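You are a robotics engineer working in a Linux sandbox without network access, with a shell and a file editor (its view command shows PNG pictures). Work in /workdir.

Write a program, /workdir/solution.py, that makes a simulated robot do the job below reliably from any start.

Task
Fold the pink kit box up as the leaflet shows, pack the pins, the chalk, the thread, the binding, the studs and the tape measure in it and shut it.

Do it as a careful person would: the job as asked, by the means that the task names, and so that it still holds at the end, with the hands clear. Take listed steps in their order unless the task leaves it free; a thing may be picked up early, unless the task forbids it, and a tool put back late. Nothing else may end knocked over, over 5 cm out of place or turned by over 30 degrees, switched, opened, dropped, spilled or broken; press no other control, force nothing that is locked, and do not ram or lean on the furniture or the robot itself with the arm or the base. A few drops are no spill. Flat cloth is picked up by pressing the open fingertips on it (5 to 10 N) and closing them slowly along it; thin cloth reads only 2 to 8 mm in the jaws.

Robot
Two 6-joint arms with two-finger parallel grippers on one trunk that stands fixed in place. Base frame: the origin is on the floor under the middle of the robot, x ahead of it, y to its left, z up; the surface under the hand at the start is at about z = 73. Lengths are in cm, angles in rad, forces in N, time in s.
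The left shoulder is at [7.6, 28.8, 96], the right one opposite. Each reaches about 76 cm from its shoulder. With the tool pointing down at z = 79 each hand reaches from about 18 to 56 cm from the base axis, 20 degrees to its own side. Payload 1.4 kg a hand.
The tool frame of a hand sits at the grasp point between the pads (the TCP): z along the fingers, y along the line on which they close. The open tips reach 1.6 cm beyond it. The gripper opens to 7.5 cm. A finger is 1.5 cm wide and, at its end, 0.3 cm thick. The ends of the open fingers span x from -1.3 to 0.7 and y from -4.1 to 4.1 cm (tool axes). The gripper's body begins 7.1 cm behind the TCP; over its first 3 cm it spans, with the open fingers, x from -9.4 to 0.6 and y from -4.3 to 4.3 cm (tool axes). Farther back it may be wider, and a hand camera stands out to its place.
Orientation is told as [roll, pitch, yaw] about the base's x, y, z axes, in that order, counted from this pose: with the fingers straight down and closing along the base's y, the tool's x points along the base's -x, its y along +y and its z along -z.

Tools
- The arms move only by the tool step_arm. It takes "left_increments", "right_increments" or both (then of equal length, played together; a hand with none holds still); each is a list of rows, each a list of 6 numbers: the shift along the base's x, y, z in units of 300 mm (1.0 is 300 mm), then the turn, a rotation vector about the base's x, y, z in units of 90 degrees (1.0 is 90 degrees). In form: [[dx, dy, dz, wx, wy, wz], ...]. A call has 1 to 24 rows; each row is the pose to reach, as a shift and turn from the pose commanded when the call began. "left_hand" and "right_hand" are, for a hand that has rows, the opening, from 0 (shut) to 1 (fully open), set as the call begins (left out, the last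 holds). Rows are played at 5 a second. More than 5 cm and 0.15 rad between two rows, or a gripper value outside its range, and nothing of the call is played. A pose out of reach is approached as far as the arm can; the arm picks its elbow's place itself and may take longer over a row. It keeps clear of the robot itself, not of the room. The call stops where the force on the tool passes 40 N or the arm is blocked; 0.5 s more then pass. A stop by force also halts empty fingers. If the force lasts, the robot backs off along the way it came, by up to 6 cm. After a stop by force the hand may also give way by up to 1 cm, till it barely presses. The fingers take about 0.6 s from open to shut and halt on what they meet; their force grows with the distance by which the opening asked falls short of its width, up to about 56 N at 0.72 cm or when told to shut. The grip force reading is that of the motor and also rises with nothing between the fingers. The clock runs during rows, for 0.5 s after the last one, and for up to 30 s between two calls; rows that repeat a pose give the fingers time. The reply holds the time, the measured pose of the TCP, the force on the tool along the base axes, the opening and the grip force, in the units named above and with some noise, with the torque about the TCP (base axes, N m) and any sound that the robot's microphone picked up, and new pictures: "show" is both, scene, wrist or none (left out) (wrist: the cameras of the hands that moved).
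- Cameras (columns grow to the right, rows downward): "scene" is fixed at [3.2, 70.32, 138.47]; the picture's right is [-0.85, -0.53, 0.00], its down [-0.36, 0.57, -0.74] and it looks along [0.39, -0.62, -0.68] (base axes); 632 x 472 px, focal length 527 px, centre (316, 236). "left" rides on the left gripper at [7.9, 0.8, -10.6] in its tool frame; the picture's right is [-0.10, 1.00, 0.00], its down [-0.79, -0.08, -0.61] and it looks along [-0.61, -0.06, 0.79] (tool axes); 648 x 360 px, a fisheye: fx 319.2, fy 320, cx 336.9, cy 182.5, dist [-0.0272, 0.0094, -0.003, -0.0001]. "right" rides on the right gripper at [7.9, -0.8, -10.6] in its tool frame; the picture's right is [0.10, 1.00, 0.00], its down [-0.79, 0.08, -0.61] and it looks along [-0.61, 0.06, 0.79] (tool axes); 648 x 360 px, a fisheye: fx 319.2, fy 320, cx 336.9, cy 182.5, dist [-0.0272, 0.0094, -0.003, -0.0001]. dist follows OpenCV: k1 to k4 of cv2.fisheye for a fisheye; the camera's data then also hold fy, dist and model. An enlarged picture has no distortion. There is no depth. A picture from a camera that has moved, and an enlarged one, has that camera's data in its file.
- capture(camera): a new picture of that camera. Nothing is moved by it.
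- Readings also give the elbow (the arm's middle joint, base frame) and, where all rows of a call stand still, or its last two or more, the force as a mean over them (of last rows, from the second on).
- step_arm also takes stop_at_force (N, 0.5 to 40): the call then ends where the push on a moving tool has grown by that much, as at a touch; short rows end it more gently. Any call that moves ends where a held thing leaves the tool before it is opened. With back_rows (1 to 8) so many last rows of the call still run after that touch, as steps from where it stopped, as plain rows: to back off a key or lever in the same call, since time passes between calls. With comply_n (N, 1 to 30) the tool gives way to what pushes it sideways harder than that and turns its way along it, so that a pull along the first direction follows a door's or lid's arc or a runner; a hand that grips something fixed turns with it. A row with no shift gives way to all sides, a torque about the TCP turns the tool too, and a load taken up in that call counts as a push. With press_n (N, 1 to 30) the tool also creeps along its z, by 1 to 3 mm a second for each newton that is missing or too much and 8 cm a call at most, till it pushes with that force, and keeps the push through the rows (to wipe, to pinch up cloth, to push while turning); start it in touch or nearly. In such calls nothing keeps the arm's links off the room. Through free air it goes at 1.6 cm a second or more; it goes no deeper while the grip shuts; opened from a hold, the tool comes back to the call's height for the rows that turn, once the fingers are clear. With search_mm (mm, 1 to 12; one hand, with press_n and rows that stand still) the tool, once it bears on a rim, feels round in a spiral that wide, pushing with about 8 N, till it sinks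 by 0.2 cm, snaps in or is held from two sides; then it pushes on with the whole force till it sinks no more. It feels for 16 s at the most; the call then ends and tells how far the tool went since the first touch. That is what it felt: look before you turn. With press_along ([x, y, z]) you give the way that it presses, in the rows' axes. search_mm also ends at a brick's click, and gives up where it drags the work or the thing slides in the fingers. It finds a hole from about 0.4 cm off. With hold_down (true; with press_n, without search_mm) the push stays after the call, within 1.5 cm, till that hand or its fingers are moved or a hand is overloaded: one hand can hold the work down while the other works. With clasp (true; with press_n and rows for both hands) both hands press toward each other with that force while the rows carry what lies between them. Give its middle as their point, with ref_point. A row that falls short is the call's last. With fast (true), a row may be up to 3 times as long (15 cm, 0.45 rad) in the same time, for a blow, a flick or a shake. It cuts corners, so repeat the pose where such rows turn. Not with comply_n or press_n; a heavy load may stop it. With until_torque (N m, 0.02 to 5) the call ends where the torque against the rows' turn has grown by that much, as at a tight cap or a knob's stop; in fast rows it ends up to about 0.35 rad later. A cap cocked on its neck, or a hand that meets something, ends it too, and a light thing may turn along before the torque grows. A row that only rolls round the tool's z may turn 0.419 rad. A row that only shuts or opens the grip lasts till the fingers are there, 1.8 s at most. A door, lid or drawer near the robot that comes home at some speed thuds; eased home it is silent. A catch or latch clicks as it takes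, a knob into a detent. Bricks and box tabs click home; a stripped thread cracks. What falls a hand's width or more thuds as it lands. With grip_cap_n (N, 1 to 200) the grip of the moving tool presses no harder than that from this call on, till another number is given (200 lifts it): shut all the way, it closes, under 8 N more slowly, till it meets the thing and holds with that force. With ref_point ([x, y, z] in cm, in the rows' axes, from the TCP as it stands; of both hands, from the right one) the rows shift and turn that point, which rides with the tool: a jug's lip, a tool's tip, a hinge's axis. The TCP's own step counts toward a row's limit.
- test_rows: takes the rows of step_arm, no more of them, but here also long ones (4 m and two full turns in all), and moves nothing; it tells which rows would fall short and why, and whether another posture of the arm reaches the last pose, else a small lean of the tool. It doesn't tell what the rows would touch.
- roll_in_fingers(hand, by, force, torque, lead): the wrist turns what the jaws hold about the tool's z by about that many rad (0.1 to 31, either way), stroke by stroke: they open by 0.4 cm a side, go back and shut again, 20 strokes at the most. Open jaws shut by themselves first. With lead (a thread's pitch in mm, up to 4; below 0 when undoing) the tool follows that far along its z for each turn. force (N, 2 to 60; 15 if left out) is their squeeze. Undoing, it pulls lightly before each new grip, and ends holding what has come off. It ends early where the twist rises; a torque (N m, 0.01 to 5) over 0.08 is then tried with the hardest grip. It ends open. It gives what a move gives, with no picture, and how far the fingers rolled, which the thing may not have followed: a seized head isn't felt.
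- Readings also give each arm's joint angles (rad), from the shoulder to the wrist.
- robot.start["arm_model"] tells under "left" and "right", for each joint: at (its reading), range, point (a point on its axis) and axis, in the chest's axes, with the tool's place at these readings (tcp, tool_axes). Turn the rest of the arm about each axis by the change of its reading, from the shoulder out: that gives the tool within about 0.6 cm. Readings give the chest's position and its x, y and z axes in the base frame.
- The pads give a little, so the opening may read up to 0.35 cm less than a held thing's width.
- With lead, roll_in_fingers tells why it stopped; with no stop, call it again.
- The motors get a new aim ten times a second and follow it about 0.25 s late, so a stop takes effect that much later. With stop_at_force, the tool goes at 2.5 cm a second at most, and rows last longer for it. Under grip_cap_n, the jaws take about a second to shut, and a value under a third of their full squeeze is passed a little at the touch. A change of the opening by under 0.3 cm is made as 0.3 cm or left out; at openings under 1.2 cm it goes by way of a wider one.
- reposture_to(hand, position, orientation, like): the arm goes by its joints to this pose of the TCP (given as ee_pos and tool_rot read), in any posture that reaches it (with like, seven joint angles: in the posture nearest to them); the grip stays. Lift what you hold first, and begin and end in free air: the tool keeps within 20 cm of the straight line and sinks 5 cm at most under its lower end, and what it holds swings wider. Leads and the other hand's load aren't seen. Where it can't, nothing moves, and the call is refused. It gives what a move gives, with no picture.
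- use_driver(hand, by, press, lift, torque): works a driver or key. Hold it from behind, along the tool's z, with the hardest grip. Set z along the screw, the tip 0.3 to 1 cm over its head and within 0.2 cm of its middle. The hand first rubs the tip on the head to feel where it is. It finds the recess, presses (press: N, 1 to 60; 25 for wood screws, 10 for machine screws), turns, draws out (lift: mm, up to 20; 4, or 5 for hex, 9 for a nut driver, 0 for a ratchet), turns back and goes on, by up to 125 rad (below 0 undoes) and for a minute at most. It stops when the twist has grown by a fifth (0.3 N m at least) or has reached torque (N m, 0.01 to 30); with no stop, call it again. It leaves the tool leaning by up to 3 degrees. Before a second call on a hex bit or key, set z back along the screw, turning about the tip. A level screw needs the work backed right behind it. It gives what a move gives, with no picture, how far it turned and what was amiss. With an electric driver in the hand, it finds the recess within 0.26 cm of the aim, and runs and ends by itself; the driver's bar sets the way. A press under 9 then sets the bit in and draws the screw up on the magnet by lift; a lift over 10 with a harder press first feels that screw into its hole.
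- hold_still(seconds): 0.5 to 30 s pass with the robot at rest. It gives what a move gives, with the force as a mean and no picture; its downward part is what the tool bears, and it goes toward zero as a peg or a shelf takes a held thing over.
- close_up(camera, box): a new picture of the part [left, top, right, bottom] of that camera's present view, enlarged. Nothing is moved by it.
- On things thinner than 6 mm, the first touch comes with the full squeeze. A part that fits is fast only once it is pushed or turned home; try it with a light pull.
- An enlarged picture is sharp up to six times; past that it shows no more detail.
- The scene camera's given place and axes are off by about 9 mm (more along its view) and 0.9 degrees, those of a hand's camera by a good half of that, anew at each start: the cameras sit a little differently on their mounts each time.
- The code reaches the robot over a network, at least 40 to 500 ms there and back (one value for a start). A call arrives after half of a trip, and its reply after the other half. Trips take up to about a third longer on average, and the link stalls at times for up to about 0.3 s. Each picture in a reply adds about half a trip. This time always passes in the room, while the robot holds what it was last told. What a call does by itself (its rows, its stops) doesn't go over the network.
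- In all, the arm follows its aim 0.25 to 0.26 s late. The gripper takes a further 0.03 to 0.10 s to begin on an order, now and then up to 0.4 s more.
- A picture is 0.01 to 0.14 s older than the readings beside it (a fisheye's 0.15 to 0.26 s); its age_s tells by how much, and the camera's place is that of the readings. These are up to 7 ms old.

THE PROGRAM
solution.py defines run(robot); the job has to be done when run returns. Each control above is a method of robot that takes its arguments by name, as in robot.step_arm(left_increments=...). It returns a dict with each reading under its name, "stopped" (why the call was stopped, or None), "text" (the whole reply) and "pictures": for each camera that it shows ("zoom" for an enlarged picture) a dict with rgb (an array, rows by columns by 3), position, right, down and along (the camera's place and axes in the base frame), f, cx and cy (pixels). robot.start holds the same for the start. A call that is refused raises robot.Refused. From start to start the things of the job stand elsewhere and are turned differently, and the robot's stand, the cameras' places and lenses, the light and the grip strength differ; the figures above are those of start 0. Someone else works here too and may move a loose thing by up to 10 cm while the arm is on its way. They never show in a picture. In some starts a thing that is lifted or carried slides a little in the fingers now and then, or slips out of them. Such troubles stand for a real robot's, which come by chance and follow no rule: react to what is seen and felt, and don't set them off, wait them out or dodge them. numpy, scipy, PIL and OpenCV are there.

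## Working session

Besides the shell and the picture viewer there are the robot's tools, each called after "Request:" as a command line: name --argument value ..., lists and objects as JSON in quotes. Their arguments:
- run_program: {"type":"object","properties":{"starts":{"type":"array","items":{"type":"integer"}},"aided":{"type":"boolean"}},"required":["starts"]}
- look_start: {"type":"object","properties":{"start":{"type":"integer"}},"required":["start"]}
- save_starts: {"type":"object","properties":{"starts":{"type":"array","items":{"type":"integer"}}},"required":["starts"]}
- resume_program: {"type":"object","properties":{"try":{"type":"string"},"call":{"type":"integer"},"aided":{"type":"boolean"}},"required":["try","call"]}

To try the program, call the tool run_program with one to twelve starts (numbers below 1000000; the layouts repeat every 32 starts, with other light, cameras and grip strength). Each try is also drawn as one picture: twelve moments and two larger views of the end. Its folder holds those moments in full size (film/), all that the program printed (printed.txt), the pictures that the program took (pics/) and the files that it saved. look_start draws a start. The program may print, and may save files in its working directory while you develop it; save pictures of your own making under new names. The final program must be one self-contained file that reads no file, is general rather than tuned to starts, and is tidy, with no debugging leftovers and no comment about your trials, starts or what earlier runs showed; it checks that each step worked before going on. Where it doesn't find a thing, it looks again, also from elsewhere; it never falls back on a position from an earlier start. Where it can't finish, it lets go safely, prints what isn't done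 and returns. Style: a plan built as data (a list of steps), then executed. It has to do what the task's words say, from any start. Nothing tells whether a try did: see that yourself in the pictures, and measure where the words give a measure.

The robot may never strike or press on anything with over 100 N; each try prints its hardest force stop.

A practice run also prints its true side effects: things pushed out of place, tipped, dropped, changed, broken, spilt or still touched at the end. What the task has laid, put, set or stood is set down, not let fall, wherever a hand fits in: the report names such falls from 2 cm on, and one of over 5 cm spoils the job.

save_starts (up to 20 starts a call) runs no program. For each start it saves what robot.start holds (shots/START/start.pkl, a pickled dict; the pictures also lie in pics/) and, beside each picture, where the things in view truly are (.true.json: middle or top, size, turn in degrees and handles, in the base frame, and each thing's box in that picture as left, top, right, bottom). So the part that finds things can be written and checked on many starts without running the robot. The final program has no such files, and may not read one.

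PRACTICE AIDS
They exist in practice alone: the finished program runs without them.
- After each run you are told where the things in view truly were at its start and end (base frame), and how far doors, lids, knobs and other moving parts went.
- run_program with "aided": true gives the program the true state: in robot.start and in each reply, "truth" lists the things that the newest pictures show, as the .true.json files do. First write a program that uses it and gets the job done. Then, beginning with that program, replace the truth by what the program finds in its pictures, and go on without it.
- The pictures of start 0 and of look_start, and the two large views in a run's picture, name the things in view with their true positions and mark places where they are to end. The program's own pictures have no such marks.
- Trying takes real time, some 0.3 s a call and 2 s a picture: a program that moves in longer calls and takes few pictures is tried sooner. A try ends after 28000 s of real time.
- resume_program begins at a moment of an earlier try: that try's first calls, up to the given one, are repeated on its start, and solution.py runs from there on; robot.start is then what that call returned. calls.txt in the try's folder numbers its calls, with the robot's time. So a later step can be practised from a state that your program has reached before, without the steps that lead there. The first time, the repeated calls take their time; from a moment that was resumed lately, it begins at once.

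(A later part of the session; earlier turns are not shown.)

```bash
cd /workdir && cat src/g_site.py
```

```text
# ---------------------------------------------------------------- hands on the card

@dataclass(frozen=True)
class Section:
    """An upright plane across a crease, in the box's frame: u runs outward from the origin, v up from the table.

    The jaws close within this plane, the camera is on one side of it, and the tool may be pitched out of it.
    """
    origin: tuple
    outward: tuple
    facing: int = 1
    pitch: float = 0

    @classmethod
    def across(cls, crease, facing, pitch=0, along=0.0):
        """At a crease of the flat blank, shifted along it toward the camera's side."""
        panel = BLANK[crease]
        return cls(tuple(panel.hinge + along * facing * np.array(panel.outward)[::-1] * (-1, 1)), panel.outward, facing, pitch)

    def vector(self, uv):
        return np.array((*self.outward, 0.0)) * uv[0] + UP * uv[1]

    def tip(self, uv, tilt, off=0.0, force=(0, 0), bearing=None):
        """The wrist tilted outward, and at uv the point between the fingertips, or that off cm farther out.

        The force acts there too, unless bearing says how far out it does.
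        """
        axes = axes_of(self.vector(-polar(90 - tilt)), self.facing * np.cross(UP, self.vector((1, 0)))) @ rot(Y, self.pitch)
        place = (*self.origin, 0) + self.vector(uv - off * polar(-tilt)) - TIP * axes[:, 2]
        outer = axes[:, 1] @ self.vector(polar(-tilt))
        return Aim(pose(place, axes), self.vector(force), np.array([0, outer * (off if bearing is None else bearing), TIP]))

    def grip(self, angle, radius, press=0):
        """Holding by its faces a flap that stands at this angle, and pressing its crease onto the table."""
        aim = self.tip((0, CARD / 2) + radius * polar(angle), 90 - angle, force=(0, -press))
        return replace(aim, point=((*self.origin, 0) - aim.pose[:3, 3]) @ aim.pose[:3, :3])


@dataclass(frozen=True)
class Grasp:
    """The left hand taking a flap of this length, at rest at this angle, by its faces."""
    section: Section
    length: float
    rest: float

    @property
    def tilt(self):
        return float(np.clip(66 - self.rest, 0, 40))

    @property
    def overlap(self):
        lowest = 0.45 + 0.75 * abs(np.sin(np.radians(self.section.pitch)))
        return min(2.2, (self.length * polar(self.rest)[1] - lowest) / polar(self.tilt)[0])

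    @property
    def radius(self):
        return self.length - self.overlap - 0.3 * min(1, abs(90 - self.tilt - self.rest) / 28)

    def scoop(self, out, width=3.3):
        """The outer finger reaching under the flap's edge, so far out from it."""
        tip = self.length * polar(self.rest) - self.overlap * polar(90 - self.tilt) + (0.15 + out, 0)
        return self.section.tip(tip, self.tilt, width / 2)

    def at(self, angle, press=0):
        return self.section.grip(angle, self.radius, press)

    def above(self):
        return self.scoop(1.1).backed(6)

    def aims(self):
        return [self.above(), self.scoop(1.1), self.at(90 - self.tilt, 4)]

    def take(self, rig):
        """From above, close the jaws on the flap."""
        if self.overlap < 0.4:
            raise Trouble('the flap lies too flat')
        rig.follow('left', [self.scoop(1.1).backed(3)], pace=1.5, width=3.3, free=True)
        rig.follow('left', [self.scoop(1.1), self.scoop(0.1)], pace=0.7)
        rig.follow('left', [self.scoop(0.1, 1.5)], width=1.5, cap=40)
        rig.follow('left', [self.at(90 - self.tilt)], pace=0.6, width=0, rest=4)
        rig.feel_card('the flap is not between the jaws')

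    def swing(self, rig, start, end):
        rig.follow('left', [self.at(angle, 5) for angle in np.linspace(start, end, int(abs(end - start) / 6) + 2)])
        rig.feel_card('the flap has slipped out')

    def let_go(self, rig, angle, rest):
        """Open as far as the flap springs back from this angle, and draw off it."""
        rig.follow('left', [self.at(angle)], pace=0.8)
        rig.grip('left', max(3, 2 * self.length * abs(polar(angle - rest)[1]) + 1.2), rest=3)
        rig.follow('left', [self.at(angle).backed(6)], pace=2, rest=2)


PITCHES = 0, 10, -10, 20, -20, 30, -30


# ---------------------------------------------------------------- where to work

EASY, FIT = 2.0, 0.7
# The share of an aim's force that must be reached; the right hand only holds down.
NEEDED = {'left': 1.0, 'right': 0.68}
LIFTED = 17
BEAM_MARGIN = 1.3


def merit(rating):
    """What it is worth, in terms of a route's cost, that the step at hand is rated so."""
    return np.where(rating > 0, np.interp(rating, (0, FIT, EASY), (-600, 0, 90)), -np.inf)


@dataclass(frozen=True)
class Way:
    """A way to do a step: its choice, the aims in the box's frame that the hands must reach, and its drawback.

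    With points to hold, the right hand presses the box down at one of them, in a stance found for the purpose.
    With the poses of the card's panels, a wrist that comes low has to keep clear of them,
    and they have to keep out of the room that is wanted: balls (x, y, z, radius) in the base frame.
    Card that rises high passes through the swept points, which have to keep clear of the robot's beam.
    """
    choice: object
    left: list = ()
    right: list = ()
    drawback: float = 0
    hold: list = ()
    stance: Aim = None
    card: np.ndarray = None
    room: list = ()
    swept: list = ()


class Site(Rig):
    """The rig, with the means to judge where the box should lie and to bring it there."""

    def __init__(self, robot):
        super().__init__(robot)
        self.tries, self.hindrances = Counter(), []

    def lenience(self, step):
        """The degrees by which a fold may fall short, once doing it again has not helped."""
        return 3 * max(0, self.tries[step] - 1)

    def balked(self, step, spots):
        """Whether an arm has been hindered in this step more than once with the box near each of the spots."""
        return sum(apart(spots, spot) < 6 for hindered, spot in self.hindrances if hindered == step) > 1

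    def trunk_room(self, hand, q):
        """The gap to the trunk as the robot reckons it at these joint readings."""
        return trunk_gap(hand, twisted(chain(hand, q)[0], np.r_[-self.belief.x[SLOT[hand][10:13]], 0, 0, 0]))

    def ease(self, hand, aim):
        """How comfortably an arm takes up each of a stack of aims; below 0 it cannot."""
        offsets = self.belief.x[SLOT[hand][:6]]
        q = joints(hand, aim.pose) - offsets
        ease = 10 * joint_room(q)
        near = ease > 0
        aim = replace(aim, pose=aim.pose[near], force=np.broadcast_to(aim.force, (len(near), 3))[near])
        limits = [ease[near], self.trunk_room(hand, q[near]) - 0.8, self.room_gap(balls(hand, aim.pose), BALLS[:, 3]) + 1]
        if aim.force.any():
            q, lean = aim.leaning(hand)
            limits += [10 * joint_room(q - offsets) + 0.7, self.trunk_room(hand, q - offsets) - 0.3, MAX_LEAN + 0.7 - NEEDED[hand] * lean]
        ease[near] = np.min(limits, 0)
        return ease

    def wrist_ease(self, hand, T, frames, card):
        """How well the wrist's motor clears the table, the surroundings and the card, with the box at each of the frames."""
        motor = motor_balls(hand, *chain(hand, joints(hand, T))[1:])
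        local = carried(np.linalg.inv(frames), motor)
        gaps = np.minimum(card_gap(card, local), local[..., 2]).min(-1) - MOTOR
        return np.minimum(gaps - 0.5, self.room_gap(motor, MOTOR))

    def rate(self, way, frames, bar=0):
        """The least ease along a way, for the box lying at each of the frames; exact only where above the bar."""
        rating = np.full(len(frames), EASY)
        if len(way.hold):
            rating = np.minimum(rating, (68 - norm((carried(frames, way.hold) - SHOULDER['right'])[..., :2]).min(-1)) / 4)
        if len(way.swept):
            rating = np.minimum(rating, beam_gap(carried(frames, way.swept)).min(-1) - BEAM_MARGIN)
        if len(way.room):
            rating = np.minimum(rating, (card_gap(way.card, carried(np.linalg.inv(frames), way.room[:, :3])) - way.room[:, 3]).min(-1))
        for hand in HANDS:
            for aim in getattr(way, hand)[::-1]:
                alive = rating > bar
                if alive.any():
                    rating[alive] = np.minimum(rating[alive], self.ease(hand, aim.within(frames[alive])))
                    if way.card is not None and aim.pose[2, 2] > -0.75:
                        alive = rating > bar
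                        rating[alive] = np.minimum(rating[alive], self.wrist_ease(hand, frames[alive] @ aim.pose, frames[alive], way.card))
        return rating

    def rate_best(self, ways, frames):
        """For each of the frames, the rating of the best of these ways, less its drawback; 0 if none will do."""
        best = np.zeros(len(frames))
        for way in ways:
            best = np.maximum(best, (1 - way.drawback) * self.rate(way, frames, best / (1 - way.drawback)))
        return best

    def find_stance(self, way, angles, frame):
        """How well the right hand can hold the box down clear of the card and the left arm, and the aim for it."""
        which, swing, tilt, roll = np.array(list(product(range(len(way.hold)), range(-60, 61, 20), range(10, 60, 9),
                                                         range(-120, 121, 30)))).T
        tips = carried(frame, way.hold)[which]
        ahead = tips - SHOULDER['right']
        ahead = np.c_[polar(np.degrees(np.arctan2(ahead[:, 1], ahead[:, 0])) + swing), 0 * swing]
        axes = axes_of(ahead * polar(tilt)[:, 1:] - UP * polar(tilt)[:, :1], -ahead) @ rot(UP, roll[:, None])
        aim = Aim(pose(tips - TIP * axes[..., 2], axes), -14 * UP)
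        rating = np.minimum(self.ease('right', aim), self.ease('right', aim.shifted(8 * UP)))
        for refused in self.refused:
            rating[norm(balls('right', aim.pose) - balls('right', refused)).max(-1) < 5] = 0
        alive = np.flatnonzero(rating > 0)
        poses = np.linalg.inv(frame) @ aim.pose
        rating[alive] = np.minimum(rating[alive], 1.3 * (body_gap(poses[alive], angles, 0) - 0.5))
        gap = np.where(rating > 0, 6.0, 0)
        for left in way.left:
            alive = np.flatnonzero(gap > 0)
            pressing = chain('right', replace(aim, pose=aim.pose[alive]).command('right'))[0]
            gap[alive] = np.minimum(gap[alive], arms_gap('right', np.array([aim.pose[alive], pressing]), frame @ left.pose).min(0))
        rating = np.minimum(rating, gap / 2)
        best = np.argmax(np.minimum(rating, 1.3) + gap / 8 - tilt / 200 - 0.03 * which - 9 * (rating <= 0))
        return rating[best], Aim(poses[best])

    def choose(self, ways, frame):
        """The best of these ways for the box lying there, and its rating."""
        rated = [((1 - way.drawback) * self.rate(way, frame[None])[0], way) for way in ways]
        best = 0, None
        for rating, way in sorted(rated, key=lambda pair: -pair[0])[:3]:
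            if rating > best[0] and len(way.hold):
                ease, stance = self.find_stance(way, self.belief.angles, frame)
                rating, way = min(rating, ease), replace(way, stance=stance)
            if rating > best[0]:
                best = rating, way
        return best

    def leeway(self, spots):
        """For the box at each of the spots: its gap to the surroundings, or its want of support."""
        rim = rim_points(fold(self.belief.angles))
        hull = cv2.convexHull(rim[:, :2].astype(np.float32))[:, 0]
        outline = np.r_[rim[::20], np.c_[hull, 0 * hull[:, 0]]]
        floor = np.c_[np.r_[[(0, 0)], BLANK['floor'].outline], np.zeros(5)]
        strays = [norm(PLANE[..., :2] - spot[:2]) - 5 for name, (spot, foot) in self.things.items() if not foot and name not in self.packed]
        clear = np.min([self.room.to_board, self.room.to_tall, norm(PLANE[..., :2]) - 14, *strays], 0)
        high = rim[rim[:, 2] > 6.3][::4]
        return np.concatenate([np.min([lookup(clear, carried(frames, outline)).min(-1),
                                       beam_gap(carried(frames, high)).min(-1, initial=np.inf) - BEAM_MARGIN,
                                       (lookup(self.room.to_edge, carried(frames, floor)) - (7, -3, -3, -3, -3)).min(-1)], 0)
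                               for frames in map(lying, np.array_split(spots, 40))])

    def approach(self, hand, aim, width, way):
        """Fly to an aim over the box and look from there; follow the box if it has moved."""
        if not self.arms[OTHER[hand]].aim.force.any():
            self.park(OTHER[hand])
        for _ in range(3):
            self.fly(hand, aim.within(self.frame).pose, width, floor=3)
            shift = self.look(hand)
            if shift > 1 and self.rate(way, self.frame[None])[0] <= 0:
                raise Trouble('the box has moved out of reach')
            if shift < 2:
                return
        raise Trouble('the box does not lie still')

    def hold_down(self, way, force):
        """Press the box onto the table with the right hand's shut fingers."""
        self.approach('right', way.stance.shifted(8 * UP), 0, way)
        self.follow('right', [way.stance.shifted(3 * UP), way.stance.shifted(1.8 * UP)], pace=1.8, free=True)
        try:
            self.follow('right', [way.stance, replace(way.stance, force=-force * UP)], pace=0.5)
        except Halted:
            if norm((self.local('right') - way.stance.pose)[:3, 3]) > 3:
                raise
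            self.move('right', [Aim(self.tool('right'), -0.75 * force * UP)], pace=0.5)

    def rehearse(self, way):
        """Ask the robot whether the left arm can go this way beside the right one."""
        aims = [replace(aim, pose=self.belief.read_tool('left', aim.pose)) for aim in (aim.within(self.frame) for aim in way.left)]
        commands = np.array([chain('left', aim.command('left'))[0] for aim in aims])
        if 'other arm' in self.call('test_rows', left_increments=as_rows(self.arms['left'].command, commands))['text']:
            raise Hindered('the arms would meet')

    def lift_holder(self, way):
        """Lift the right hand off the card, as high as the left arm leaves room for."""
        aims = [way.stance.shifted(height * UP) for height in range(3, 9)]
        clear = arms_gap('right', self.frame @ stacked(aims[1:]), self.tool('left')) > 3
        self.follow('right', [way.stance, aims[clear.cumprod().sum()]], pace=2)

    def handles(self):
        """The ways to move the box: by a side that stands up, or else by the fingertips pressed on its floor."""
        angles, ways = self.belief.angles, []
        for side, facing, pitch in product(('left side', 'right side'), (1, -1), PITCHES):
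            grasp = Grasp(Section.across(side, facing, pitch, 1), WALL, angles[side])
            if grasp.rest > LIFTED and body_gap(grasp.at(90).pose, angles, CARD, [side]) > 0.6:
                ways.append(Way((side, grasp), [grasp.at(90).backed(6), grasp.at(90)], drawback=abs(pitch) / 100))
        if max(angles['left side'], angles['right side']) < 45:
            for y, turn in product((-5, 5), range(0, 360, 90)):
                drag = Section((0, y), tuple(polar(turn))).tip((0, CARD), 0, force=(0, -9))
                ways.append(Way(None, [drag.shifted(7 * UP), drag], drawback=0.5))
        return ways

    def routes(self, handles):
        """A grid of free spots, and the cheapest route to each: nodes count the spots unheld, then held by each handle."""
        here = self.belief.spot
        offsets = np.stack(np.meshgrid(np.arange(-40, 41, 2), np.arange(-60, 61, 2), np.arange(-180, 180, 6), indexing='ij'), -1)
        spots, away = here + offsets, norm(offsets * (1, 1, 0.4))
        inside = (away == 0) | (spots[..., 0] > 18) & (norm(spots[..., :2] - SHOULDER['left'][:2]) < 66)
        leeway = np.full(inside.shape, -np.inf)
        leeway[inside] = self.leeway(spots[inside])
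        free = leeway > np.minimum(1.0, leeway[away == 0] - 0.8 + 0.15 * away)
        index = np.where(free, np.cumsum(free).reshape(free.shape) - 1, -1)
        spots, leeway, frames, count, start = spots[free], leeway[free], lying(spots[free]), free.sum(), index[away == 0][0]

        def links(starts, ends, efforts):
            return sparse.csr_matrix((efforts * np.ones(len(starts)), (starts, ends)), (count, count))

        moves = [m for m in product((-1, 0, 1), repeat=3) if m > (0, 0, 0)]
        padded = np.pad(np.pad(index, ((1, 1), (1, 1), (0, 0)), constant_values=-1), ((0, 0), (0, 0), (1, 1)), 'wrap')
        pairs = [np.c_[np.arange(count), np.roll(padded, np.negative(m), (0, 1, 2))[1:-1, 1:-1, 1:-1][free],
                       np.full(count, round(10 * norm(np.array(m) * (2, 2, 1.5))))] for m in moves]
        a, b, length = np.concatenate([pair[pair[:, 1] >= 0] for pair in pairs], dtype=np.int32).T
        blocks = [[links([], [], 0)] * (len(handles) + 1) for _ in range(len(handles) + 1)]
        for layer, way in enumerate(handles, 1):
            ease = self.rate(way, frames)
            strain = 1 + 2 * way.drawback + 0.8 * np.maximum(0, 4.2 - leeway) ** 2 + np.maximum(0, 1.5 - ease)
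            ok = (ease[a] > 0.4) & (ease[b] > 0.4) & (bool(way.choice) | (spots[a, 2] == spots[b, 2]))
            stops = np.flatnonzero(ease > 0.4)
            takes = stops[self.rate(Way(None, way.choice[1].aims() if way.choice else []), frames[stops]) > 0.25]
            slides = links(a[ok], b[ok], length[ok] / 40 * (strain[a[ok]] + strain[b[ok]]))
            blocks[layer][layer], blocks[layer][0] = slides + slides.T, links(stops, stops, 1)
            blocks[0][layer] = links(takes, takes, 60 if way.choice else 120)
        cost, came = dijkstra(sparse.bmat(blocks, 'csr'), indices=start, return_predecessors=True)
        return spots, cost[:count] + 8 * np.maximum(0, 4 - leeway) + 20 * np.maximum(0, FRONT + 1 - spots[:, 0]), came

    def best_spot(self, spots, cost, steps):
        """The worth and number of the spot that suits the first of these steps, and as many of the next as may be."""
        frames, angles = lying(spots), self.belief.angles
        ways, alive = steps[0].ways(self, angles), np.flatnonzero(np.isfinite(cost))
        worth = np.full(len(spots), -np.inf)
        worth[alive] = -cost[alive] - 500 * self.balked(steps[0], spots[alive])
        for k, step in enumerate(steps[:6]):
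            rating = self.rate_best(step.ways(self, angles), frames[alive])
            worth[alive] += np.interp(rating, (0, FIT, EASY), (0, 70, 90)) if k else merit(rating)
            alive, angles = alive[rating > 0.5 * FIT], {**angles, **step.outcome}
        best = -np.inf, None
        for _ in range(25):
            spot = worth.argmax()
            if worth[spot] <= best[0]:
                break
            with_holder = worth[spot] + merit(self.choose(ways, frames[spot])[0]) - merit(self.rate_best(ways, frames[[spot]])[0])
            if with_holder > best[0]:
                best = with_holder, spot
            worth[norm(np.c_[spots[:, :2] - spots[spot, :2], wrap(spots[:, 2] - spots[spot, 2]) / 3]) < 5] = -np.inf
        return best

    def first_leg(self, steps):
        """The handle and the spots for the first part of the way to a better place, or nothing if there is none."""
        handles = self.handles()
        spots, cost, came = self.routes(handles)
        nodes = [self.best_spot(spots, cost, steps)[1]]
        if nodes[0] is None:
            raise Trouble('there is no place at which it can be done')
        while came[nodes[-1]] >= 0:
            nodes.append(came[nodes[-1]])
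        layers, places = np.divmod(nodes[-2::-1], len(spots))
        if len(layers):
            path = spots[places[:layers.argmin()]]
            path[:, 2] = np.unwrap(path[:, 2], period=360)
            path[1:-1] = (path[:-2] + path[1:-1] + path[2:]) / 3
            return handles[layers[0] - 1], path

    def slide(self, handle, path):
        """Slide the box over the table through these spots."""
        planned = self.belief.spot.copy()
        side, grasp = handle.choice or (None, None)
        self.approach('left', grasp.above() if grasp else handle.left[0], 3.3 if grasp else 6, handle)
        shift = self.belief.spot - planned
        if norm(shift * (1, 1, 0.3)) > 2:
            return
        frames = lying(path + np.linspace(1, 0, len(path))[:, None] * shift)
        if grasp:
            grasp = replace(grasp, rest=self.belief.angles[side])
            grasp.take(self)
            grasp.swing(self, 90 - grasp.tilt, 90)
            self.move('left', [grasp.at(90, 0.5).within(T) for T in frames], pace=2)
            self.belief.expect_spot(path[-1])
            self.belief.expect({side: max(grasp.rest, 50)}, 4)
            grasp.let_go(self, 90, self.belief.angles[side])
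        else:
            above, drag = handle.left
            self.follow('left', [drag.shifted(1.2 * UP), drag.shifted(0), drag], pace=0.5)
            pulls = 4 * unit(np.diff(frames[:, :3, 3], axis=0))
            self.move('left', [replace(drag.within(T), force=drag.force + pull) for T, pull in zip(frames[1:], pulls)], pace=1, rest=2)
            self.belief.expect_spot(path[-1], 2)
            self.follow('left', [drag.shifted(0), above], pace=1.5)
        self.look('left', 'scene')

    def prepare(self, steps):
        """Bring the box to where the first of these steps can be done, and return the way to do it."""
        for _ in range(7):
            rating, way = self.choose(steps[0].ways(self, self.belief.angles), self.frame)
            leg = (rating < FIT or self.balked(steps[0], self.belief.spot)) and self.first_leg(steps)
            if not leg:
                break
            self.slide(*leg)
        if way is None:
            raise Trouble('the box does not lie where it can be worked on')
        return way
```

```bash
cd /workdir && cat src/h_steps.py
```

```text
# ---------------------------------------------------------------- folding the tray

class Step:
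    """A step of the plan: it tells whether it is done, lists the ways to do it, and is performed in one of them."""
    tries = 5
    # The creases' angles that it brings about, and those that it may leave if it is broken off.
    outcome, halfway = {}, ()


def sections(crease, pitches):
    """The sections at which a flap may be worked, each with its drawback."""
    for pitch, share, facing in product(pitches, (0, 0.34, -0.34), (1, -1)):
        if share >= 0 or not pitch:
            yield Section.across(crease, facing, pitch, share * BLANK[crease].breadth), abs(pitch) / 100 + abs(share) / 6


def flat_points(*places):
    return [(x, y, CARD) for x, y in places]


def sweep(front, back):
    """The outline, at the height of the robot's beam, of the room that card needs which swings up over this stretch of the box."""
    corners = np.array([(x, y, BEAM_MIDDLE[2] - TABLE) for x, y in ((-10.4, front), (10.4, front), (10.4, back), (-10.4, back))])
    return np.linspace(corners, np.roll(corners, 1, 0), 6, endpoint=False).reshape(-1, 3)


@dataclass(frozen=True)
class Prise(Step):
    """Lift a flap off the table: one fingertip presses inside its crease, the other pushes its edge, and the hand rolls."""
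    crease: str
    inside: float
    roll: float = 42
    tries = 12
    PRESS = 20
    GAP = 1.42

    def __str__(self):
        return f'lifting the {self.crease}'

    @property
    def outcome(self):
        return {self.crease: 24}

    def done(self, rig):
        return rise(rig.belief.angles, self.crease) >= np.degrees(np.arcsin(self.GAP / BLANK[self.crease].length))

    def span(self, angle, roll=0):
        """The opening that reaches from the inner fingertip to the edge of the flap."""
        return self.inside * polar(roll)[0] + polar(angle - roll) @ (BLANK[self.crease].length, CARD / 2)

    def rolled(self, section, rest, roll, press):
        angle = roll + np.degrees(np.arcsin(polar(rest)[1] + self.inside * polar(roll)[1] / BLANK[self.crease].length))
        return section.tip((-self.inside, CARD), -roll, -self.span(angle, roll) / 2, (-0.15 * press, -press))

    def leaving(self, section):
        return section.tip((-self.inside - 1, 2), -self.roll, -3.4)

    @staticmethod
    def viewing(section):
        return section.tip((0, 6), -25)

    def ways(self, rig, angles):
        ways = []
        for section, drawback in sections(self.crease, (0,)):
            aims = [self.rolled(section, 0, roll, self.PRESS) for roll in (0, self.roll)]
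            if body_gap(stacked(aims), angles, 6.4).min() > 0.3:
                aims = [aims[0].backed(7), *aims, self.leaving(section), self.viewing(section)]
                ways.append(Way(section, aims, drawback=drawback, card=fold(angles)))
        return ways

    def perform(self, rig, way):
        section, rest = way.choice, max(0, rise(rig.belief.angles, self.crease))
        span = self.span(rest)
        width = min(JAWS, span + 1.3)
        landing = span - self.inside + 0.8 - width

        def level(u, v, width, press=0, pull=0):
            return section.tip((u, v), 2.5, -width / 2, (-pull, -press), -0.1 * width * (pull > 0))

        rig.approach('left', level(landing, 7, width), width, way)
        rig.follow('left', [level(landing, 1.4, width)], pace=2, free=True)
        rig.follow('left', [level(landing, CARD, width), level(landing, CARD, width, 8)], pace=0.5)
        rig.follow('left', [level(-self.inside, CARD, span, 8)], width=span - 0.05, cap=20, rest=2)
        rig.follow('left', [level(-self.inside, CARD, span, self.PRESS, 3)], pace=0.8, rest=0)
        rig.grip('left', span - 2.5, cap=8)
        rig.follow('left', [self.rolled(section, rest, roll, self.PRESS) for roll in np.linspace(0, self.roll, 8)])
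        rig.follow('left', [section.tip((-self.inside, CARD), -self.roll, -3.4, (0, -12))], width=6.8)
        rig.follow('left', [section.tip((-self.inside, CARD), -self.roll, -3.4), self.leaving(section), self.viewing(section)], pace=2, rest=2)
        own = rig.belief.angles[self.crease]
        rig.belief.expect({self.crease: own + 12}, 8)
        rig.look('left', doubts=[{self.crease: own}, {self.crease: own + 26}])


@dataclass(frozen=True)
class Fold(Step):
    """Take a lifted flap by its faces, and hold it overbent so that it springs back to the wanted angle."""
    crease: str
    to: float
    enough: float
    tries = 9
    KEPT = 0.58

    def __str__(self):
        return f'folding the {self.crease}'

    @property
    def outcome(self):
        return {self.crease: self.KEPT * self.to}

    def done(self, rig):
        return rig.belief.angles[self.crease] >= self.enough - rig.lenience(self)

    def ways(self, rig, angles):
        ways = []
        for section, drawback in sections(self.crease, PITCHES):
            grasp = Grasp(section, BLANK[self.crease].length, angles[self.crease])
            turning = [grasp.at(angle, 5) for angle in (90, (90 + self.to) / 2, self.to)]
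            low = body_gap(stacked(turning), angles, CARD, BLANK).min()
            skip = [name for name in PANELS if rides_on(name, self.crease)] + [BLANK[self.crease].parent]
            if low > -0.1 and body_gap(stacked(grasp.aims() + turning), angles, CARD, skip).min() > 0.1:
                ways.append(Way(grasp, grasp.aims() + turning, drawback=drawback, card=fold(angles)))
        return ways

    def perform(self, rig, way):
        rig.approach('left', way.choice.above(), 3.3, way)
        grasp = replace(way.choice, rest=rig.belief.angles[self.crease])
        rest = self.outcome[self.crease]
        grasp.take(rig)
        grasp.swing(rig, 90 - grasp.tilt, self.to)
        rig.wait(22)
        grasp.swing(rig, self.to, rest + 3)
        grasp.let_go(rig, rest + 3, rest)
        rig.belief.expect(self.outcome)
        rig.belief.expect({name: -7 for name in CREASES if BLANK[name].parent == self.crease}, 3)
        rig.belief.loosen(0.4, 1.5, 0)
        rig.look('left', 'scene', doubts=[{self.crease: grasp.rest}])


@dataclass(frozen=True)
class Ear(Step):
    """Take an ear from above and swing it in about its upright crease, while the other hand holds the box down."""
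    crease: str
    hold: tuple = ()
    press: float = 0
    tries = 6
    ENOUGH = 78

    def __str__(self):
        return f'turning in the {self.crease}'

    @property
    def outcome(self):
        return {self.crease: 88}

    def done(self, rig):
        return rig.belief.angles[self.crease] >= self.ENOUGH - rig.lenience(self)

    def at(self, angles, angle, facing):
        """With the camera toward the ear's free end (facing 1), the fingers' slope needs more room from the crease."""
        panel = BLANK[self.crease]
        up, out = X * np.sign(panel.hinge[0]), np.array((*panel.outward, 0))
        radius = panel.length - (1.3 if facing > 0 else 1.6)
        place = up * (HALF_LENGTH + 2.44 + TIP) + out * (abs(panel.hinge[1]) + radius)
        return Aim(pose(place, axes_of(-up, facing * out))).within(fold({**angles, self.crease: angle})[PANELS.index(self.crease)])

    def aims(self, angles, facing, to):
        aims = [self.at(angles, angle, facing) for angle in np.linspace(angles[self.crease], to, 4)]
        return [aims[0].backed(5), *aims, aims[2].backed(6)]

    def ways(self, rig, angles):
        return [Way((facing, to), self.aims(angles, facing, to), drawback=drawback, hold=flat_points(*self.hold))
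                for facing, to, drawback in ((-1, 155, 0), (1, 148, 0.3))]

    def turn(self, rig, facing, to, rest, seconds):
        """From above, take the ear, hold it bent to an angle for a while, and let go of it where it comes to rest."""
        angles = rig.belief.angles

        def swing(start, end):
            rig.follow('left', [self.at(angles, angle, facing) for angle in np.linspace(start, end, int(abs(end - start) / 6) + 2)])

        start = self.at(angles, angles[self.crease], facing)
        rig.follow('left', [start.backed(3)], pace=1.5, free=True)
        rig.follow('left', [start], pace=1)
        rig.grip('left', 0, cap=25, rest=5)
        rig.feel_card('the ear is not between the jaws')
        swing(angles[self.crease], to)
        rig.feel_card('the ear has slipped out')
        rig.wait(seconds)
        rig.belief.expect({self.crease: rest}, 8)
        swing(to, rest)
        rig.grip('left', 2.3)
        rig.follow('left', [self.at(angles, rest, facing).backed(6)], pace=2, rest=2)

    def perform(self, rig, way):
        facing, to = way.choice
        rig.hold_down(way, self.press)
        rig.approach('left', way.left[0], 3, way)
        rig.rehearse(way)
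        before, rest = rig.belief.angles[self.crease], Fold.KEPT * to
        self.turn(rig, facing, to, rest, 15)
        rig.lift_holder(way)
        rig.look('left', 'right', doubts=[{self.crease: before}, {self.crease: rest - 25}])


FLOOR_POINTS = flat_points((0, 2), (4, 2), (-4, 2), (0, 4.5), (4, 4.5), (-4, 4.5))


def roll_of(angles):
    """How far the inner wall is turned in from the front wall."""
    return angles['wall top'] + angles['inner wall']


@dataclass(frozen=True)
class Steepen(Fold):
    """Bend the inner wall further if the front wall could not be raised by it: a steeper flap can be taken at more places."""

    def done(self, rig):
        return not rig.tries[RaiseFront()] or rise(rig.belief.angles, self.crease) >= self.enough - rig.lenience(self)


@dataclass(frozen=True)
class RaiseFront(Step):
    """Take the lifted inner wall and draw the front wall upright by it."""
    outcome = {'front wall': 49, 'inner wall': 23}
    halfway = [outcome]

    def __str__(self):
        return 'raising the front wall'

    def done(self, rig):
        return rig.belief.angles['front wall'] >= 42 - rig.lenience(self) or roll_of(rig.belief.angles) > 70

    @staticmethod
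    def at(grasp, wall, end, force):
        """The front wall and the gripped inner wall at these angles to the table."""
        tip = (-WALL - TOP, CARD / 2) + WALL * polar(wall) + TOP * polar((wall + end) / 2) + grasp.radius * polar(end)
        return grasp.section.tip(tip, 90 - end, force=force * polar(wall + 90))

    def ways(self, rig, angles):
        ways = []
        for section, drawback in sections('inner wall', PITCHES[:5]):
            grasp = Grasp(section, INNER, rise(angles, 'inner wall'))
            aims = grasp.aims() + [self.at(grasp, 45, 75, 5), self.at(grasp, 90, 100, 5)]
            if body_gap(stacked(aims), angles, CARD, ['inner wall']).min() > 0.4:
                ways.append(Way(grasp, aims, drawback=drawback, hold=FLOOR_POINTS, swept=sweep(-15, -7)))
        return ways

    def perform(self, rig, way):
        rig.hold_down(way, 18)
        rig.approach('left', way.choice.above(), 3.3, way)
        rig.rehearse(way)
        grasp = replace(way.choice, rest=rise(rig.belief.angles, 'inner wall'))
        grasp.take(rig)
        rising = zip(np.linspace(0, 90, 12), np.linspace(90 - grasp.tilt, 100, 12), [0, 3] + [5] * 10)
        rig.follow('left', [self.at(grasp, *stage) for stage in rising])
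        rig.wait(10)
        rig.follow('left', [self.at(grasp, *stage) for stage in np.linspace((90, 100, 5), (52, 72, 0), 6)])
        rig.grip('left', 3)
        rig.follow('left', [self.at(grasp, 52, 72, 0).backed(6)], pace=2, rest=2)
        rig.lift_holder(way)
        before = {crease: rig.belief.angles[crease] for crease in self.outcome}
        rig.belief.expect(self.outcome, 8)
        rig.look('left', 'right', doubts=[before])


@dataclass(frozen=True)
class RollOver(Step):
    """Push the front wall up, roll the inner wall over it between the jaws, and press with the palm till its tabs click."""
    tries = 6
    outcome = {'front wall': 90, 'wall top': 80, 'inner wall': 100, 'left side': 89, 'right side': 89}
    SPRUNG = [{'front wall': wall, 'wall top': 39, 'inner wall': 73} for wall in (53, 35, 70)]
    halfway = [outcome, *SPRUNG]
    # The inner fingertip's u and v, the opening, the tilt, and the force along u and v.
    STROKE = ((7.5, 13, 3.9, 0, 0, 0), (7.5, 7.2, 3.9, 0, 0, 0), (4.5, 7.4, 3.9, 0, 0, 0), (2, 8, 3.9, 0, -2, 0), (0, 8, 3.9, 0, -3, 0),
              (-1.2, 7.6, 3.9, 0, -4, -2), (-2.1, 6.5, 3.9, 0, -2, -5), (-2.3, 5, 3.9, 0, 0, -6), (-2.3, 3.8, 3.4, 0, 0, -6))
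    # The same for an inner wall that has been rolled in before: the outer finger brings the front wall up.
    GATHER = ((-2.7, 12, 7.2, 0, 0, 0), (-2.7, 6.5, 7.2, 0, 0, 0), (-2.7, 3.1, 7.2, 0, 0, 0), (-4.5, 3.8, 7.2, 5, 0, 0),
              (-4.6, 4.9, 6, 11, -2, 0), (-5.7, 5.5, 6, 15, -3, 0), (-3.8, 5, 4, 15, 0, 0), (-2.6, 3.9, 2.8, 0, 0, -4))
    SQUEEZE = (-1.9, 3, 2.7, 0, 0, -6), (-1.3, 2.2, 1.9, 0, 0, -6), (-0.8, 2, 1, 0, 0, -3)
    # Under each of these forces of the palm the jaws ease and shut, so that the tabs slide over the floor into their slots.
    PRESSES = 26, 28, 30, 30, 33, 33, 35

    def __str__(self):
        return 'locking the inner wall'

    def done(self, rig):
        angles = rig.belief.angles
        return angles['front wall'] > 80 and rise(angles, 'inner wall') > 255

    @staticmethod
    def stroke(section, u, v, width, tilt, *force):
        return section.tip((u, v), tilt, -width / 2, force)

    @staticmethod
    def palm(section, v, pitch, press=0):
        aim = replace(section, pitch=pitch).tip((-TOP / 2, v), 0, force=(0, -press))
        return replace(aim, point=np.array([-9.4, 0, -6.6]))

    def ways(self, rig, angles):
        stages = (self.GATHER if roll_of(angles) > 99 else self.STROKE) + self.SQUEEZE
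        return [Way((section, stages), [self.stroke(section, *stages[k]) for k in (0, 1, 5, -1)] + [self.palm(section, 1.5, 24, 35)],
                    hold=FLOOR_POINTS, swept=sweep(-14, -4))
                for section in (Section.across('front wall', facing, 0, 5) for facing in (1, -1))]

    def perform(self, rig, way):
        (section, stages), clicks = way.choice, rig.clicks
        rig.hold_down(way, 18)
        rig.approach('left', way.left[0], stages[0][2], way)
        rig.rehearse(way)
        rig.follow('left', [way.left[1]], pace=2, free=True)
        for width, run in groupby(stages[2:], lambda stage: stage[2]):
            rig.follow('left', [self.stroke(section, *stage) for stage in run], pace=0.9 if width > 3.5 else 0.4, width=width, cap=200, rest=2)
        if (self.stroke(section, *stages[-1]).pose - rig.local('left'))[1, 3] > 2.2:
            raise Hindered('the fingers have not come over the front wall')
        rig.grip('left', 0, rest=5)
        rig.grip('left', 1.3)
        rig.follow('left', [self.palm(section, 2.6, 0), self.palm(section, 2.6, 24)])
        for press, width in product(self.PRESSES, (1.22, 0)):
            if rig.clicks < clicks + 2:
                with suppress(Halted):
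                    rig.follow('left', [self.palm(section, 1.5, 24, press)], pace=0.5, width=width, rest=10)
        rig.follow('left', [self.palm(section, 2.5, 24)], pace=2)
        rig.grip('left', 3 if rig.clicks > clicks else JAWS)
        rig.follow('left', [self.palm(section, 9, 24), self.palm(section, 10, 0)], pace=2, rest=2)
        rig.lift_holder(way)
        rig.belief.expect(self.outcome, 4)
        rig.look('left', 'right', 'scene', doubts=[] if rig.clicks >= clicks + 2 else self.SPRUNG)
```

```bash
cd /workdir && cat src/k_plan.py; ls runs | tail -15
```

```text
# ---------------------------------------------------------------- the job

class Bench(Site):
    """The site, with what is known of the things to pack."""

    def __init__(self, robot):
        super().__init__(robot)
        self.sights, self.load = [], None

    def foot_at(self, place):
        """The height above the table of what lies under a place."""
        if card_gap(self.belief.frames(), np.array([*place[:2], TABLE + CARD / 2])) < 0.1:
            return CARD
        return BOARD if self.room is None or lookup(self.room.to_board, place[None])[0] < 0 else 0

    def spot_thing(self, name, views, miss, within=14):
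        """Note where these views show a thing, if any does; its yaw stays as near as it can to what it was."""
        fits = [fit for view in views for fit in find_thing(view, THINGS[name], self.foot_at)
                if fit[0] < miss and (name not in self.things or norm(fit[1][:2] - self.things[name][0][:2]) < within)]
        if not fits:
            return False
        _, spot, foot = min(fits, key=lambda fit: fit[0])
        yaw = self.things[name][0][2] if name in self.things else 0
        self.things[name] = np.array([*spot[:2], yaw if THINGS[name].round else yaw + wrap(2 * (spot[2] - yaw)) / 2]), foot
        x, y, _ = carried(np.linalg.inv(self.frame), [(*spot[:2], TABLE)])[0]
        self.packed.pop(name, None)
        if abs(x) < 9.2 and abs(y) < 6.6:
            self.packed[name] = np.array([x, y, spot[2] - self.belief.spot[2]])
        return True

    def view(self, camera):
        shot = self.picture(camera)
        return self.belief.true_view(shot.view, shot.tool)

    def locate(self, name, hand, miss=0.3):
        """Measure where a thing and its near neighbours lie, and return whether the hand's camera shows it from where it is."""
        views = [self.view(hand)]
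        if not self.spot_thing(name, views, miss):
            self.hunt(name)
            return False
        for other in THINGS:
            if other not in (name, *self.packed) and norm((self.things[other][0] - self.things[name][0])[:2]) < 8:
                self.spot_thing(other, views, 0.2)
        return True

    def hunt(self, name):
        """Look for a thing from above where it last was, then all over the table."""
        targets = [self.things[name][0][:2]] if name in self.things else []
        for target in targets + [(x, y) for y in (-20, 0, 20, -35, 35) for x in (52, 32)]:
            hand = 'right' if target[1] < 5 else 'left'
            for _ in self.tour(hand, np.array(target), 1, (15,), 5):
                if self.spot_thing(name, [self.view(hand), self.view('scene')], 0.3, np.inf):
                    return
        raise Trouble(f'the {name} cannot be found')

    def viewpoints(self, hand, target, count, heights):
        """Poses, as unlike each other as may be, from which a hand's camera looks at a place on the table."""
        height, lean, azimuth, roll = np.array(list(product(heights, (0, 18, 36), range(0, 360, 45), range(0, 360, 30)))).T
        ahead = np.c_[polar(azimuth), 0 * azimuth]
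        axes = axes_of(ahead * polar(lean)[:, 1:] - UP * polar(lean)[:, :1], -ahead) @ rot(UP, roll[:, None])
        eye, sight = axes @ (7.9, 0, -10.6), axes @ (-0.61, 0, 0.79)
        places = (*target, TABLE) - eye + sight * ((height + eye[:, 2]) / np.minimum(sight[:, 2], -0.1))[:, None]
        poses = pose(places, axes)[sight[:, 2] < -0.5]
        q = joints(hand, poses)
        poses = poses[(joint_room(q) > 0.15) & (abs(q[:, 0]) < 1.22) & (self.clearances(hand, poses).min(0) > 2.5)]
        chosen, q = [], joints(hand, poses)
        novelty = -poses[:, 2, :3] @ (-0.61, 0, 0.79)
        for _ in range(min(count, len(poses))):
            chosen.append(novelty.argmax())
            novelty = norm(q[:, None] - q[chosen]).min(1)
        return poses[sorted(chosen, key=lambda k: q[k, 5])]

    def tour(self, hand, target, count, heights, floor):
        """Stop with the open hand at each viewpoint to which there is a free way."""
        self.park(OTHER[hand])
        for T in self.viewpoints(hand, target, count, heights):
            if self.flight(hand, T, floor)[0] > -1:
                self.fly(hand, T, JAWS, floor)
                yield

    def chart(self, *cameras):
        """Look at the box, and add the pictures to the map of the table and the things on it."""
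        shots = [self.picture(camera) for camera in cameras]
        if not self.belief.spot.any():
            self.belief.expect_spot(self.search([self.belief], shots).belief.spot)
        self.see(shots)
        self.sights += [(self.belief.true_view(shot.view, shot.tool), shot.hidden) for shot in shots]
        for name in THINGS:
            self.spot_thing(name, [view for view, _ in self.sights[-len(shots):]], 0.2 if name in self.things else 0.5)
        self.room = Room(self.sights, self.belief.frames(), np.array([spot[:2] for spot, _ in self.things.values()]))

    def learn_mount(self, hand):
        """Learn how a hand's camera sits, if the open fingers stand out well from what is behind them."""
        shot, trial = self.picture(hand), self.belief.copy()
        clear = trial.see_fingers(shot.view, shot.tool) > 0.68
        if clear:
            self.belief = trial
        return clear

    def survey(self):
        """Find everything, and learn the errors of the arms and cameras by viewing the flat blank from several sides."""
        unsure = [hand for hand in HANDS if not self.learn_mount(hand)]
        self.chart('scene', *HANDS)
        for hand in HANDS:
            self.park(hand)
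        self.chart('scene')
        for hand in unsure:
            for _ in self.tour(hand, self.belief.spot[:2], 8, (13, 18), 6):
                if self.learn_mount(hand):
                    break
        for hand, y, count in (('right', 7, 4), ('left', -6, 3), ('left', 14, 3)):
            target = min(carried(self.frame, [(x, y + dy, 0) for x in (-6, 6) for dy in (-8, 8)])[:, :2],
                         key=lambda place: norm(place - SHOULDER[hand][:2]))
            for _ in self.tour(hand, target, count, (9, 13), 4):
                self.chart(hand)
        for name in THINGS:
            if name not in self.things:
                self.hunt(name)

    def find_again(self, doubts):
        """Look at the box from high up with each hand in turn, and find it wherever it is."""
        shots = [self.picture(hand) for hand in HANDS for _ in self.tour(hand, self.belief.spot[:2], 2, (24, 28), 15)]
        self.park('right')
        self.see(shots + [self.picture('scene')], doubts)

    def retreat(self):
        """Put down what is carried, let go of the card and take both hands up and away, whichever can go first."""
        if self.load:
            self.load.put_back(self)
        for hand in 2 * HANDS:
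            if not self.parked(hand):
                with suppress(Trouble):
                    here = Aim(self.tool(hand))
                    self.move(hand, [here], pace=2, width=max(3, self.width(hand) + 1), rest=2)
                    if self.clearances(hand, here.pose)[2:].min() < 2:
                        self.move(hand, [here.backed(4), here.backed(4).shifted(4 * UP)], pace=1.5)
                with suppress(Trouble):
                    self.park(hand)


def lid_steps(sides, slack):
    """The steps that stand the lid's wings and flap up, with a slack on the angles that will do."""
    plan = []
    for side in sides:
        plan += [Prise(f'{side} wing', 1.0), Fold(f'{side} wing', 156, 87 - slack)]
    return plan + [Prise('lid flap', 1.0), Fold('lid flap', 102, 52 - slack)]


def make_plan(first, second):
    """The leaflet's steps, then the packing, then the lid; first and second name the two sides."""
    on_lid = tuple(product((0, 6, -6), (13, 20, 4)))
    at_the_ends, on_flap = ((0, -3), (0, 26), (7, 22), (-7, 22), (5, -3), (-5, -3)), ((7, 30), (-7, 30))
    plan = []
    for side in (first, second):
        plan += [Prise(f'{side} side', 1.2), Fold(f'{side} side', 146, 76)]
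    plan += [Ear(f'{side} front ear', on_lid, 16) for side in (first, second)]
    plan += [Prise('inner wall', 0.4, 37), Steepen('inner wall', 85, 38), RaiseFront(), RollOver()]
    plan += [Ear(f'{side} back ear', at_the_ends + on_flap, 10) for side in (first, second)]
    plan += lid_steps((first, second), 0)
    # The back ears are checked once more while there is room in the box to overbend them.
    plan += [Ear(f'{side} back ear', at_the_ends, 10) for side in (first, second)]
    for name in THINGS:
        plan += [Fetch(name), Pack(name)]
    # What has to fit into the tray is checked once more while the lid still lies flat.
    return plan + lid_steps((first, second), 8) + [SquareEars(), CreaseLid(), Shut()]


def prospect(rig, plan):
    """The worth of the best places at which to lift the plan's first side, and then to fold it."""
    trial, total = copy(rig), 0
    for k in (0, 1):
        spots, cost, _ = trial.routes(trial.handles())
        worth, spot = trial.best_spot(spots, cost, plan[k:2])
        if spot is None:
            return -np.inf
        total += worth
        trial.belief = trial.belief.supposing(plan[k].outcome)
        trial.belief.expect_spot(spots[spot])
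    return total


def best_plan(rig):
    """The plan that begins with the side that is easier to get at; where neither is easy, more of the table is charted first."""
    plans = make_plan('left', 'right'), make_plan('right', 'left')
    prospects = [prospect(rig, plan) for plan in plans]
    if max(prospects) < -500:
        for target in ((16, 45), (14, 65)):
            for _ in rig.tour('left', np.array(target), 2, (15, 20), 6):
                rig.chart('left', 'scene')
        prospects = [prospect(rig, plan) for plan in plans]
    return plans[np.argmax(prospects)]


def execute(rig, plan, at=0):
    """Do each step until it is seen to be done, going back to the one before if that has come undone. Return what is left."""
    while at < len(plan):
        step = plan[at]
        if step.done(rig):
            at += 1
        elif at and not plan[at - 1].done(rig):
            at -= 1
        elif rig.tries[step] == step.tries:
            return list(dict.fromkeys(str(later) for later in plan[at:] if not later.done(rig)))
        else:
            rig.tries[step] += 1
            rig.worked |= Counter(step.outcome)
            try:
                step.perform(rig, rig.prepare([step] + [later for later in plan[at + 1:] if not later.done(rig)]))
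            except Exception as trouble:
                print(f'While {step}: {trouble}')
                if isinstance(trouble, Hindered):
                    rig.hindrances.append((step, rig.belief.spot))
                recover(rig, step)
    return []


def recover(rig, step):
    for _ in range(3):
        try:
            rig.retreat()
            rig.belief.loosen(0.7, 2, 4)
            rig.find_again(step.halfway)
            return
        except Trouble as trouble:
            print(f'While drawing back: {trouble}')


def run(robot):
    rig = Bench(robot)
    try:
        rig.survey()
        left = execute(rig, best_plan(rig))
    except Exception as trouble:
        left = [f'the job as a whole ({trouble})']
    with suppress(Trouble):
        rig.retreat()
    print('Not done: ' + ', '.join(left) if left else 'The box is folded, packed and shut.')
127_start356
127_start388
127_start420
128_start292
129_start196
129_start212
129_start213
129_start290
129_start292
129_start324
129_start356
129_start420
129_start452
129_start484
129_start516
```

```bash
cd /workdir && ls runs/129_start324 && head -c 5000 runs/129_start324/printed.txt; echo; head -c 6000 runs/129_start324/detail.txt
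```

```text
calls.txt
detail.txt
film
film.png
free.txt
looks.pkl
pics
printed.txt
solution.py
state_00_0116.9.pkl
state_00_0153.4.pkl
state_00_0181.1.pkl
state_00_0209.2.pkl
state_00_0238.3.pkl
state_01_0267.6.pkl
state_01_0308.1.pkl
state_02_0360.5.pkl
state_02_0388.6.pkl
state_02_0415.8.pkl
state_02_0443.0.pkl
state_02_0470.2.pkl
state_02_0497.6.pkl
state_02_0524.8.pkl
state_02_0552.0.pkl
state_02_0579.5.pkl
state_02_0607.1.pkl
state_02_0634.8.pkl
state_02_0662.4.pkl
widths.txt
Not done: lifting the left side, folding the left side, turning in the right front ear, turning in the left front ear, lifting the inner wall, raising the front wall, locking the inner wall, turning in the right back ear, turning in the left back ear, lifting the right wing, folding the right wing, lifting the left wing, folding the left wing, lifting the lid flap, folding the lid flap, packing the pins, packing the chalk, fetching the thread, packing the thread, packing the binding, packing the studs, packing the tape measure, squaring the back ears, raising the back wall, shutting the lid
cpu 76

0 see slr 0.91 !bw0/11 (31,18,-56) e[ 0.7  1.1 -1. ]
16 see s 0.94 (31,18,-56) e[ 0.7  1.1 -1.1]
25 see r 0.84 (31,18,-55) e[ 0.9  0.5 -0.3]
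33 see r 0.95 (31,18,-55) e[1.2 0.4 0. ]
45 see r 0.95 (31,18,-55) e[1.2 0.5 0.1]
51 see r 0.85 !lbe8/17 (31,18,-55) e[1.3 0.5 0.1]
69 see l 0.92 (31,18,-55) e[1.  0.5 0.2]
73 see l 0.85 (31,18,-55) e[1.1 0.3 0.2]
77 see l 0.95 (31,18,-55) e[1.2 0.5 0.3]
85 see l 0.79 !rbe13/29 (31,18,-55) e[1.2 0.5 0.1]
97 see l 0.73 !bw6/18 !rbe13/30 (31,18,-55) e[1.2 0.4 0.2]
105 see l 0.67 !bw3/18 !lfe4/12 !rbe5/14 (31,18,-55) e[1.2 0.4 0.3]
105 things {'pins': 1.1, 'chalk': 1.5, 'thread': 0.9, 'binding': 1.4, 'studs': 1.5, 'tape measure': 1.2}
117 slide None [ 31.2  17.7 -54.7] [ 27.2  27.7 -54.7]
124 see l 0.70 !bw1/17 (31,18,-55) e[1.1 0.3 0.1]
136 see ls 0.88 !bw3/14 (28,25,-54) e[1.  0.5 0.6]
136 slide None [ 28.5  24.7 -54.4] [ 28.5  26.7 -54.4]
141 see l 0.68 !bw1/17 (28,25,-54) e[1.  0.4 0.5]
151 see ls 0.86 !bw1/17 (28,26,-55) e[0.9 0.4 0.4]
153 == 0 lifting the right side ([10.6, 2.7], -1, 0) 0.8
156 see l 0.85 !bw4/14 (28,26,-55) e[0.9 0.3 0.3]
177 see l 0.73 !bw2/15 !lbe3/13 (28,26,-55) e[0.8 0.4 0.2]
181 == 0 lifting the right side ([10.6, 2.7], -1, 0) 0.8
184 see l 0.88 !bw6/15 (28,26,-55) e[0.9 0.3 0.4]
206 see l 0.73 !bw4/16 !lbe3/15 (29,26,-55) e[0.9 0.4 0.4] rs=5/4
209 == 0 lifting the right side ([10.6, 2.7], -1, 0) 0.7
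213 see l 0.85 !bw4/18 (29,26,-54) e[0.9 0.3 0.6]
235 see l 0.76 !bw5/16 !lbe3/14 (29,26,-54) e[0.9 0.3 0.8] rs=11/11
238 == 0 lifting the right side ([10.6, 2.7], -1, 0) 0.6
242 see l 0.82 !bw0/15 (29,26,-54) e[0.9 0.3 0.8]
264 see l 0.80 !bw4/14 (29,26,-54) e[1.1 0.1 1. ] rs=29/26
268 slide ('right side', 30) [ 28.6  26.4 -54. ] [ 32.6  34.4 102. ]
281 see l 0.86 (29,26,-54) e[1.2 0.1 0.8]
305 see ls 0.94 (32,33,99) e[0.9 0.6 0.2] rs=51/50
308 == 1 folding the right side ([10.6, 0.0], 1, 0) 2.0
311 see l 0.95 (32,33,99) e[0.9 0.6 0.4]
356 see ls 0.93 (32,33,99) e[0.9 0.6 0.3] rs=86/86 rfe=-7/-7 rbe=-6/-8
360 == 2 lifting the left side ([-10.6, 0.0], -1, 0) 2.0
364 see l 0.80 !fw4/13 (32,33,99) e[0.8 0.5 0.2]
385 see l 0.85 (32,32,99) e[0.8 0.6 0. ]
389 == 2 lifting the left side ([-10.6, 0.0], -1, 0) 2.0
391 see l 0.88 !fw5/12 (32,32,99) e[ 0.8  0.6 -0. ]
412 see l 0.83 !fw7/15 (32,32,99) e[0.8 0.6 0.8]
416 == 2 lifting the left side ([-10.6, 0.0], -1, 0) 2.0
418 see l 0.82 !fw5/13 (32,32,99) e[0.8 0.6 0.8]
439 see l 0.83 !fw7/15 (32,32,99) e[0.9 0.7 0.6]
443 == 2 lifting the left side ([-10.6, 0.0], -1, 0) 2.0
446 see l 0.84 !fw5/13 (32,32,99) e[0.9 0.6 0.6]
466 see l 0.87 (32,32,98) e[0.9 0.6 0.4]
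470 == 2 lifting the left side ([-10.6, 0.0], -1, 0) 2.0
473 see l 0.87 !fw5/12 (32,32,98) e[0.9 0.5 0.4]
494 see l 0.87 (32,32,98) e[0.9 0.6 0.3]
498 == 2 lifting the left side ([-10.6, 0.0], -1, 0) 2.0
500 see l 0.82 !fw5/13 (32,32,98) e[0.9 0.6 0.3]
521 see l 0.86 (33,32,98) e[0.9 0.7 0.1]
525 == 2 lifting the left side ([-10.6, 0.0], -1, 0) 2.0
528 see l 0.85 !fw5/13 (33,31,98) e[0.9 0.6 0.2]
548 see l 0.85 (33,31,98) e[0.9 0.6 0. ]
552 == 2 lifting the left side ([-10.6, 0.0], -1, 0) 2.0
555 see l 0.84 !fw5/14 (33,31,98) e[0.9 0.6 0.1]
576 see l 0.85 (33,31,98) e[ 0.9  0.6 -0. ]
580 == 2 lifting the left side ([-10.6, 0.0], -1, 0) 2.0
582 see l 0.84 !fw5/13 (33,31,98) e[0.9 0.6 0.1]
603 see l 0.85 (33,31,98) e[ 0.9  0.6 -0. ]
607 == 2 lifting the left side ([-10.6, 0.0], -1, 0) 2.0
610 see l 0.81 !fw5/14 (33,31,98) e[ 0.9  0.6 -0. ]
631 see l 0.87 (33,31,98) e[0.9 0.6 0.8]
635 == 2 lifting the left side ([-10.6, 0.0], -1, 0) 2.0
638 see l 0.83 !fw5/14 (33,31,98) e[0.9 0.5 0.9]
658 see l 0.89 (33,31,98) e[0.9 0.6 0.7]
662 == 2 lifting the left side ([-10.6, 0.0], -1, 0) 2.0
665 see l 0.91 !fw5/11 (33,31,98) e[0.9 0.5 0.8]
686 see l 0.92 (33,31,98) e[0.9 0.6 0.6] ls=8/7
Not done: lifting the left side, folding the left side, turning in the right front ear, turning in the left front ear, lifting the inner wall, raising the front wall, locking the inner wall, turning in the right back ear, turning in the left back ear, lifting the right wing, folding the right wing, lifting the left wing, folding the left wing, lifting the lid flap, folding the lid flap, packing the pins, packing the chalk, fetching the thread, packing the thread, packing the binding, packing the studs, packing the tape measure, squaring the back ears, raising the back wall, shutting the lid
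cpu 76
```

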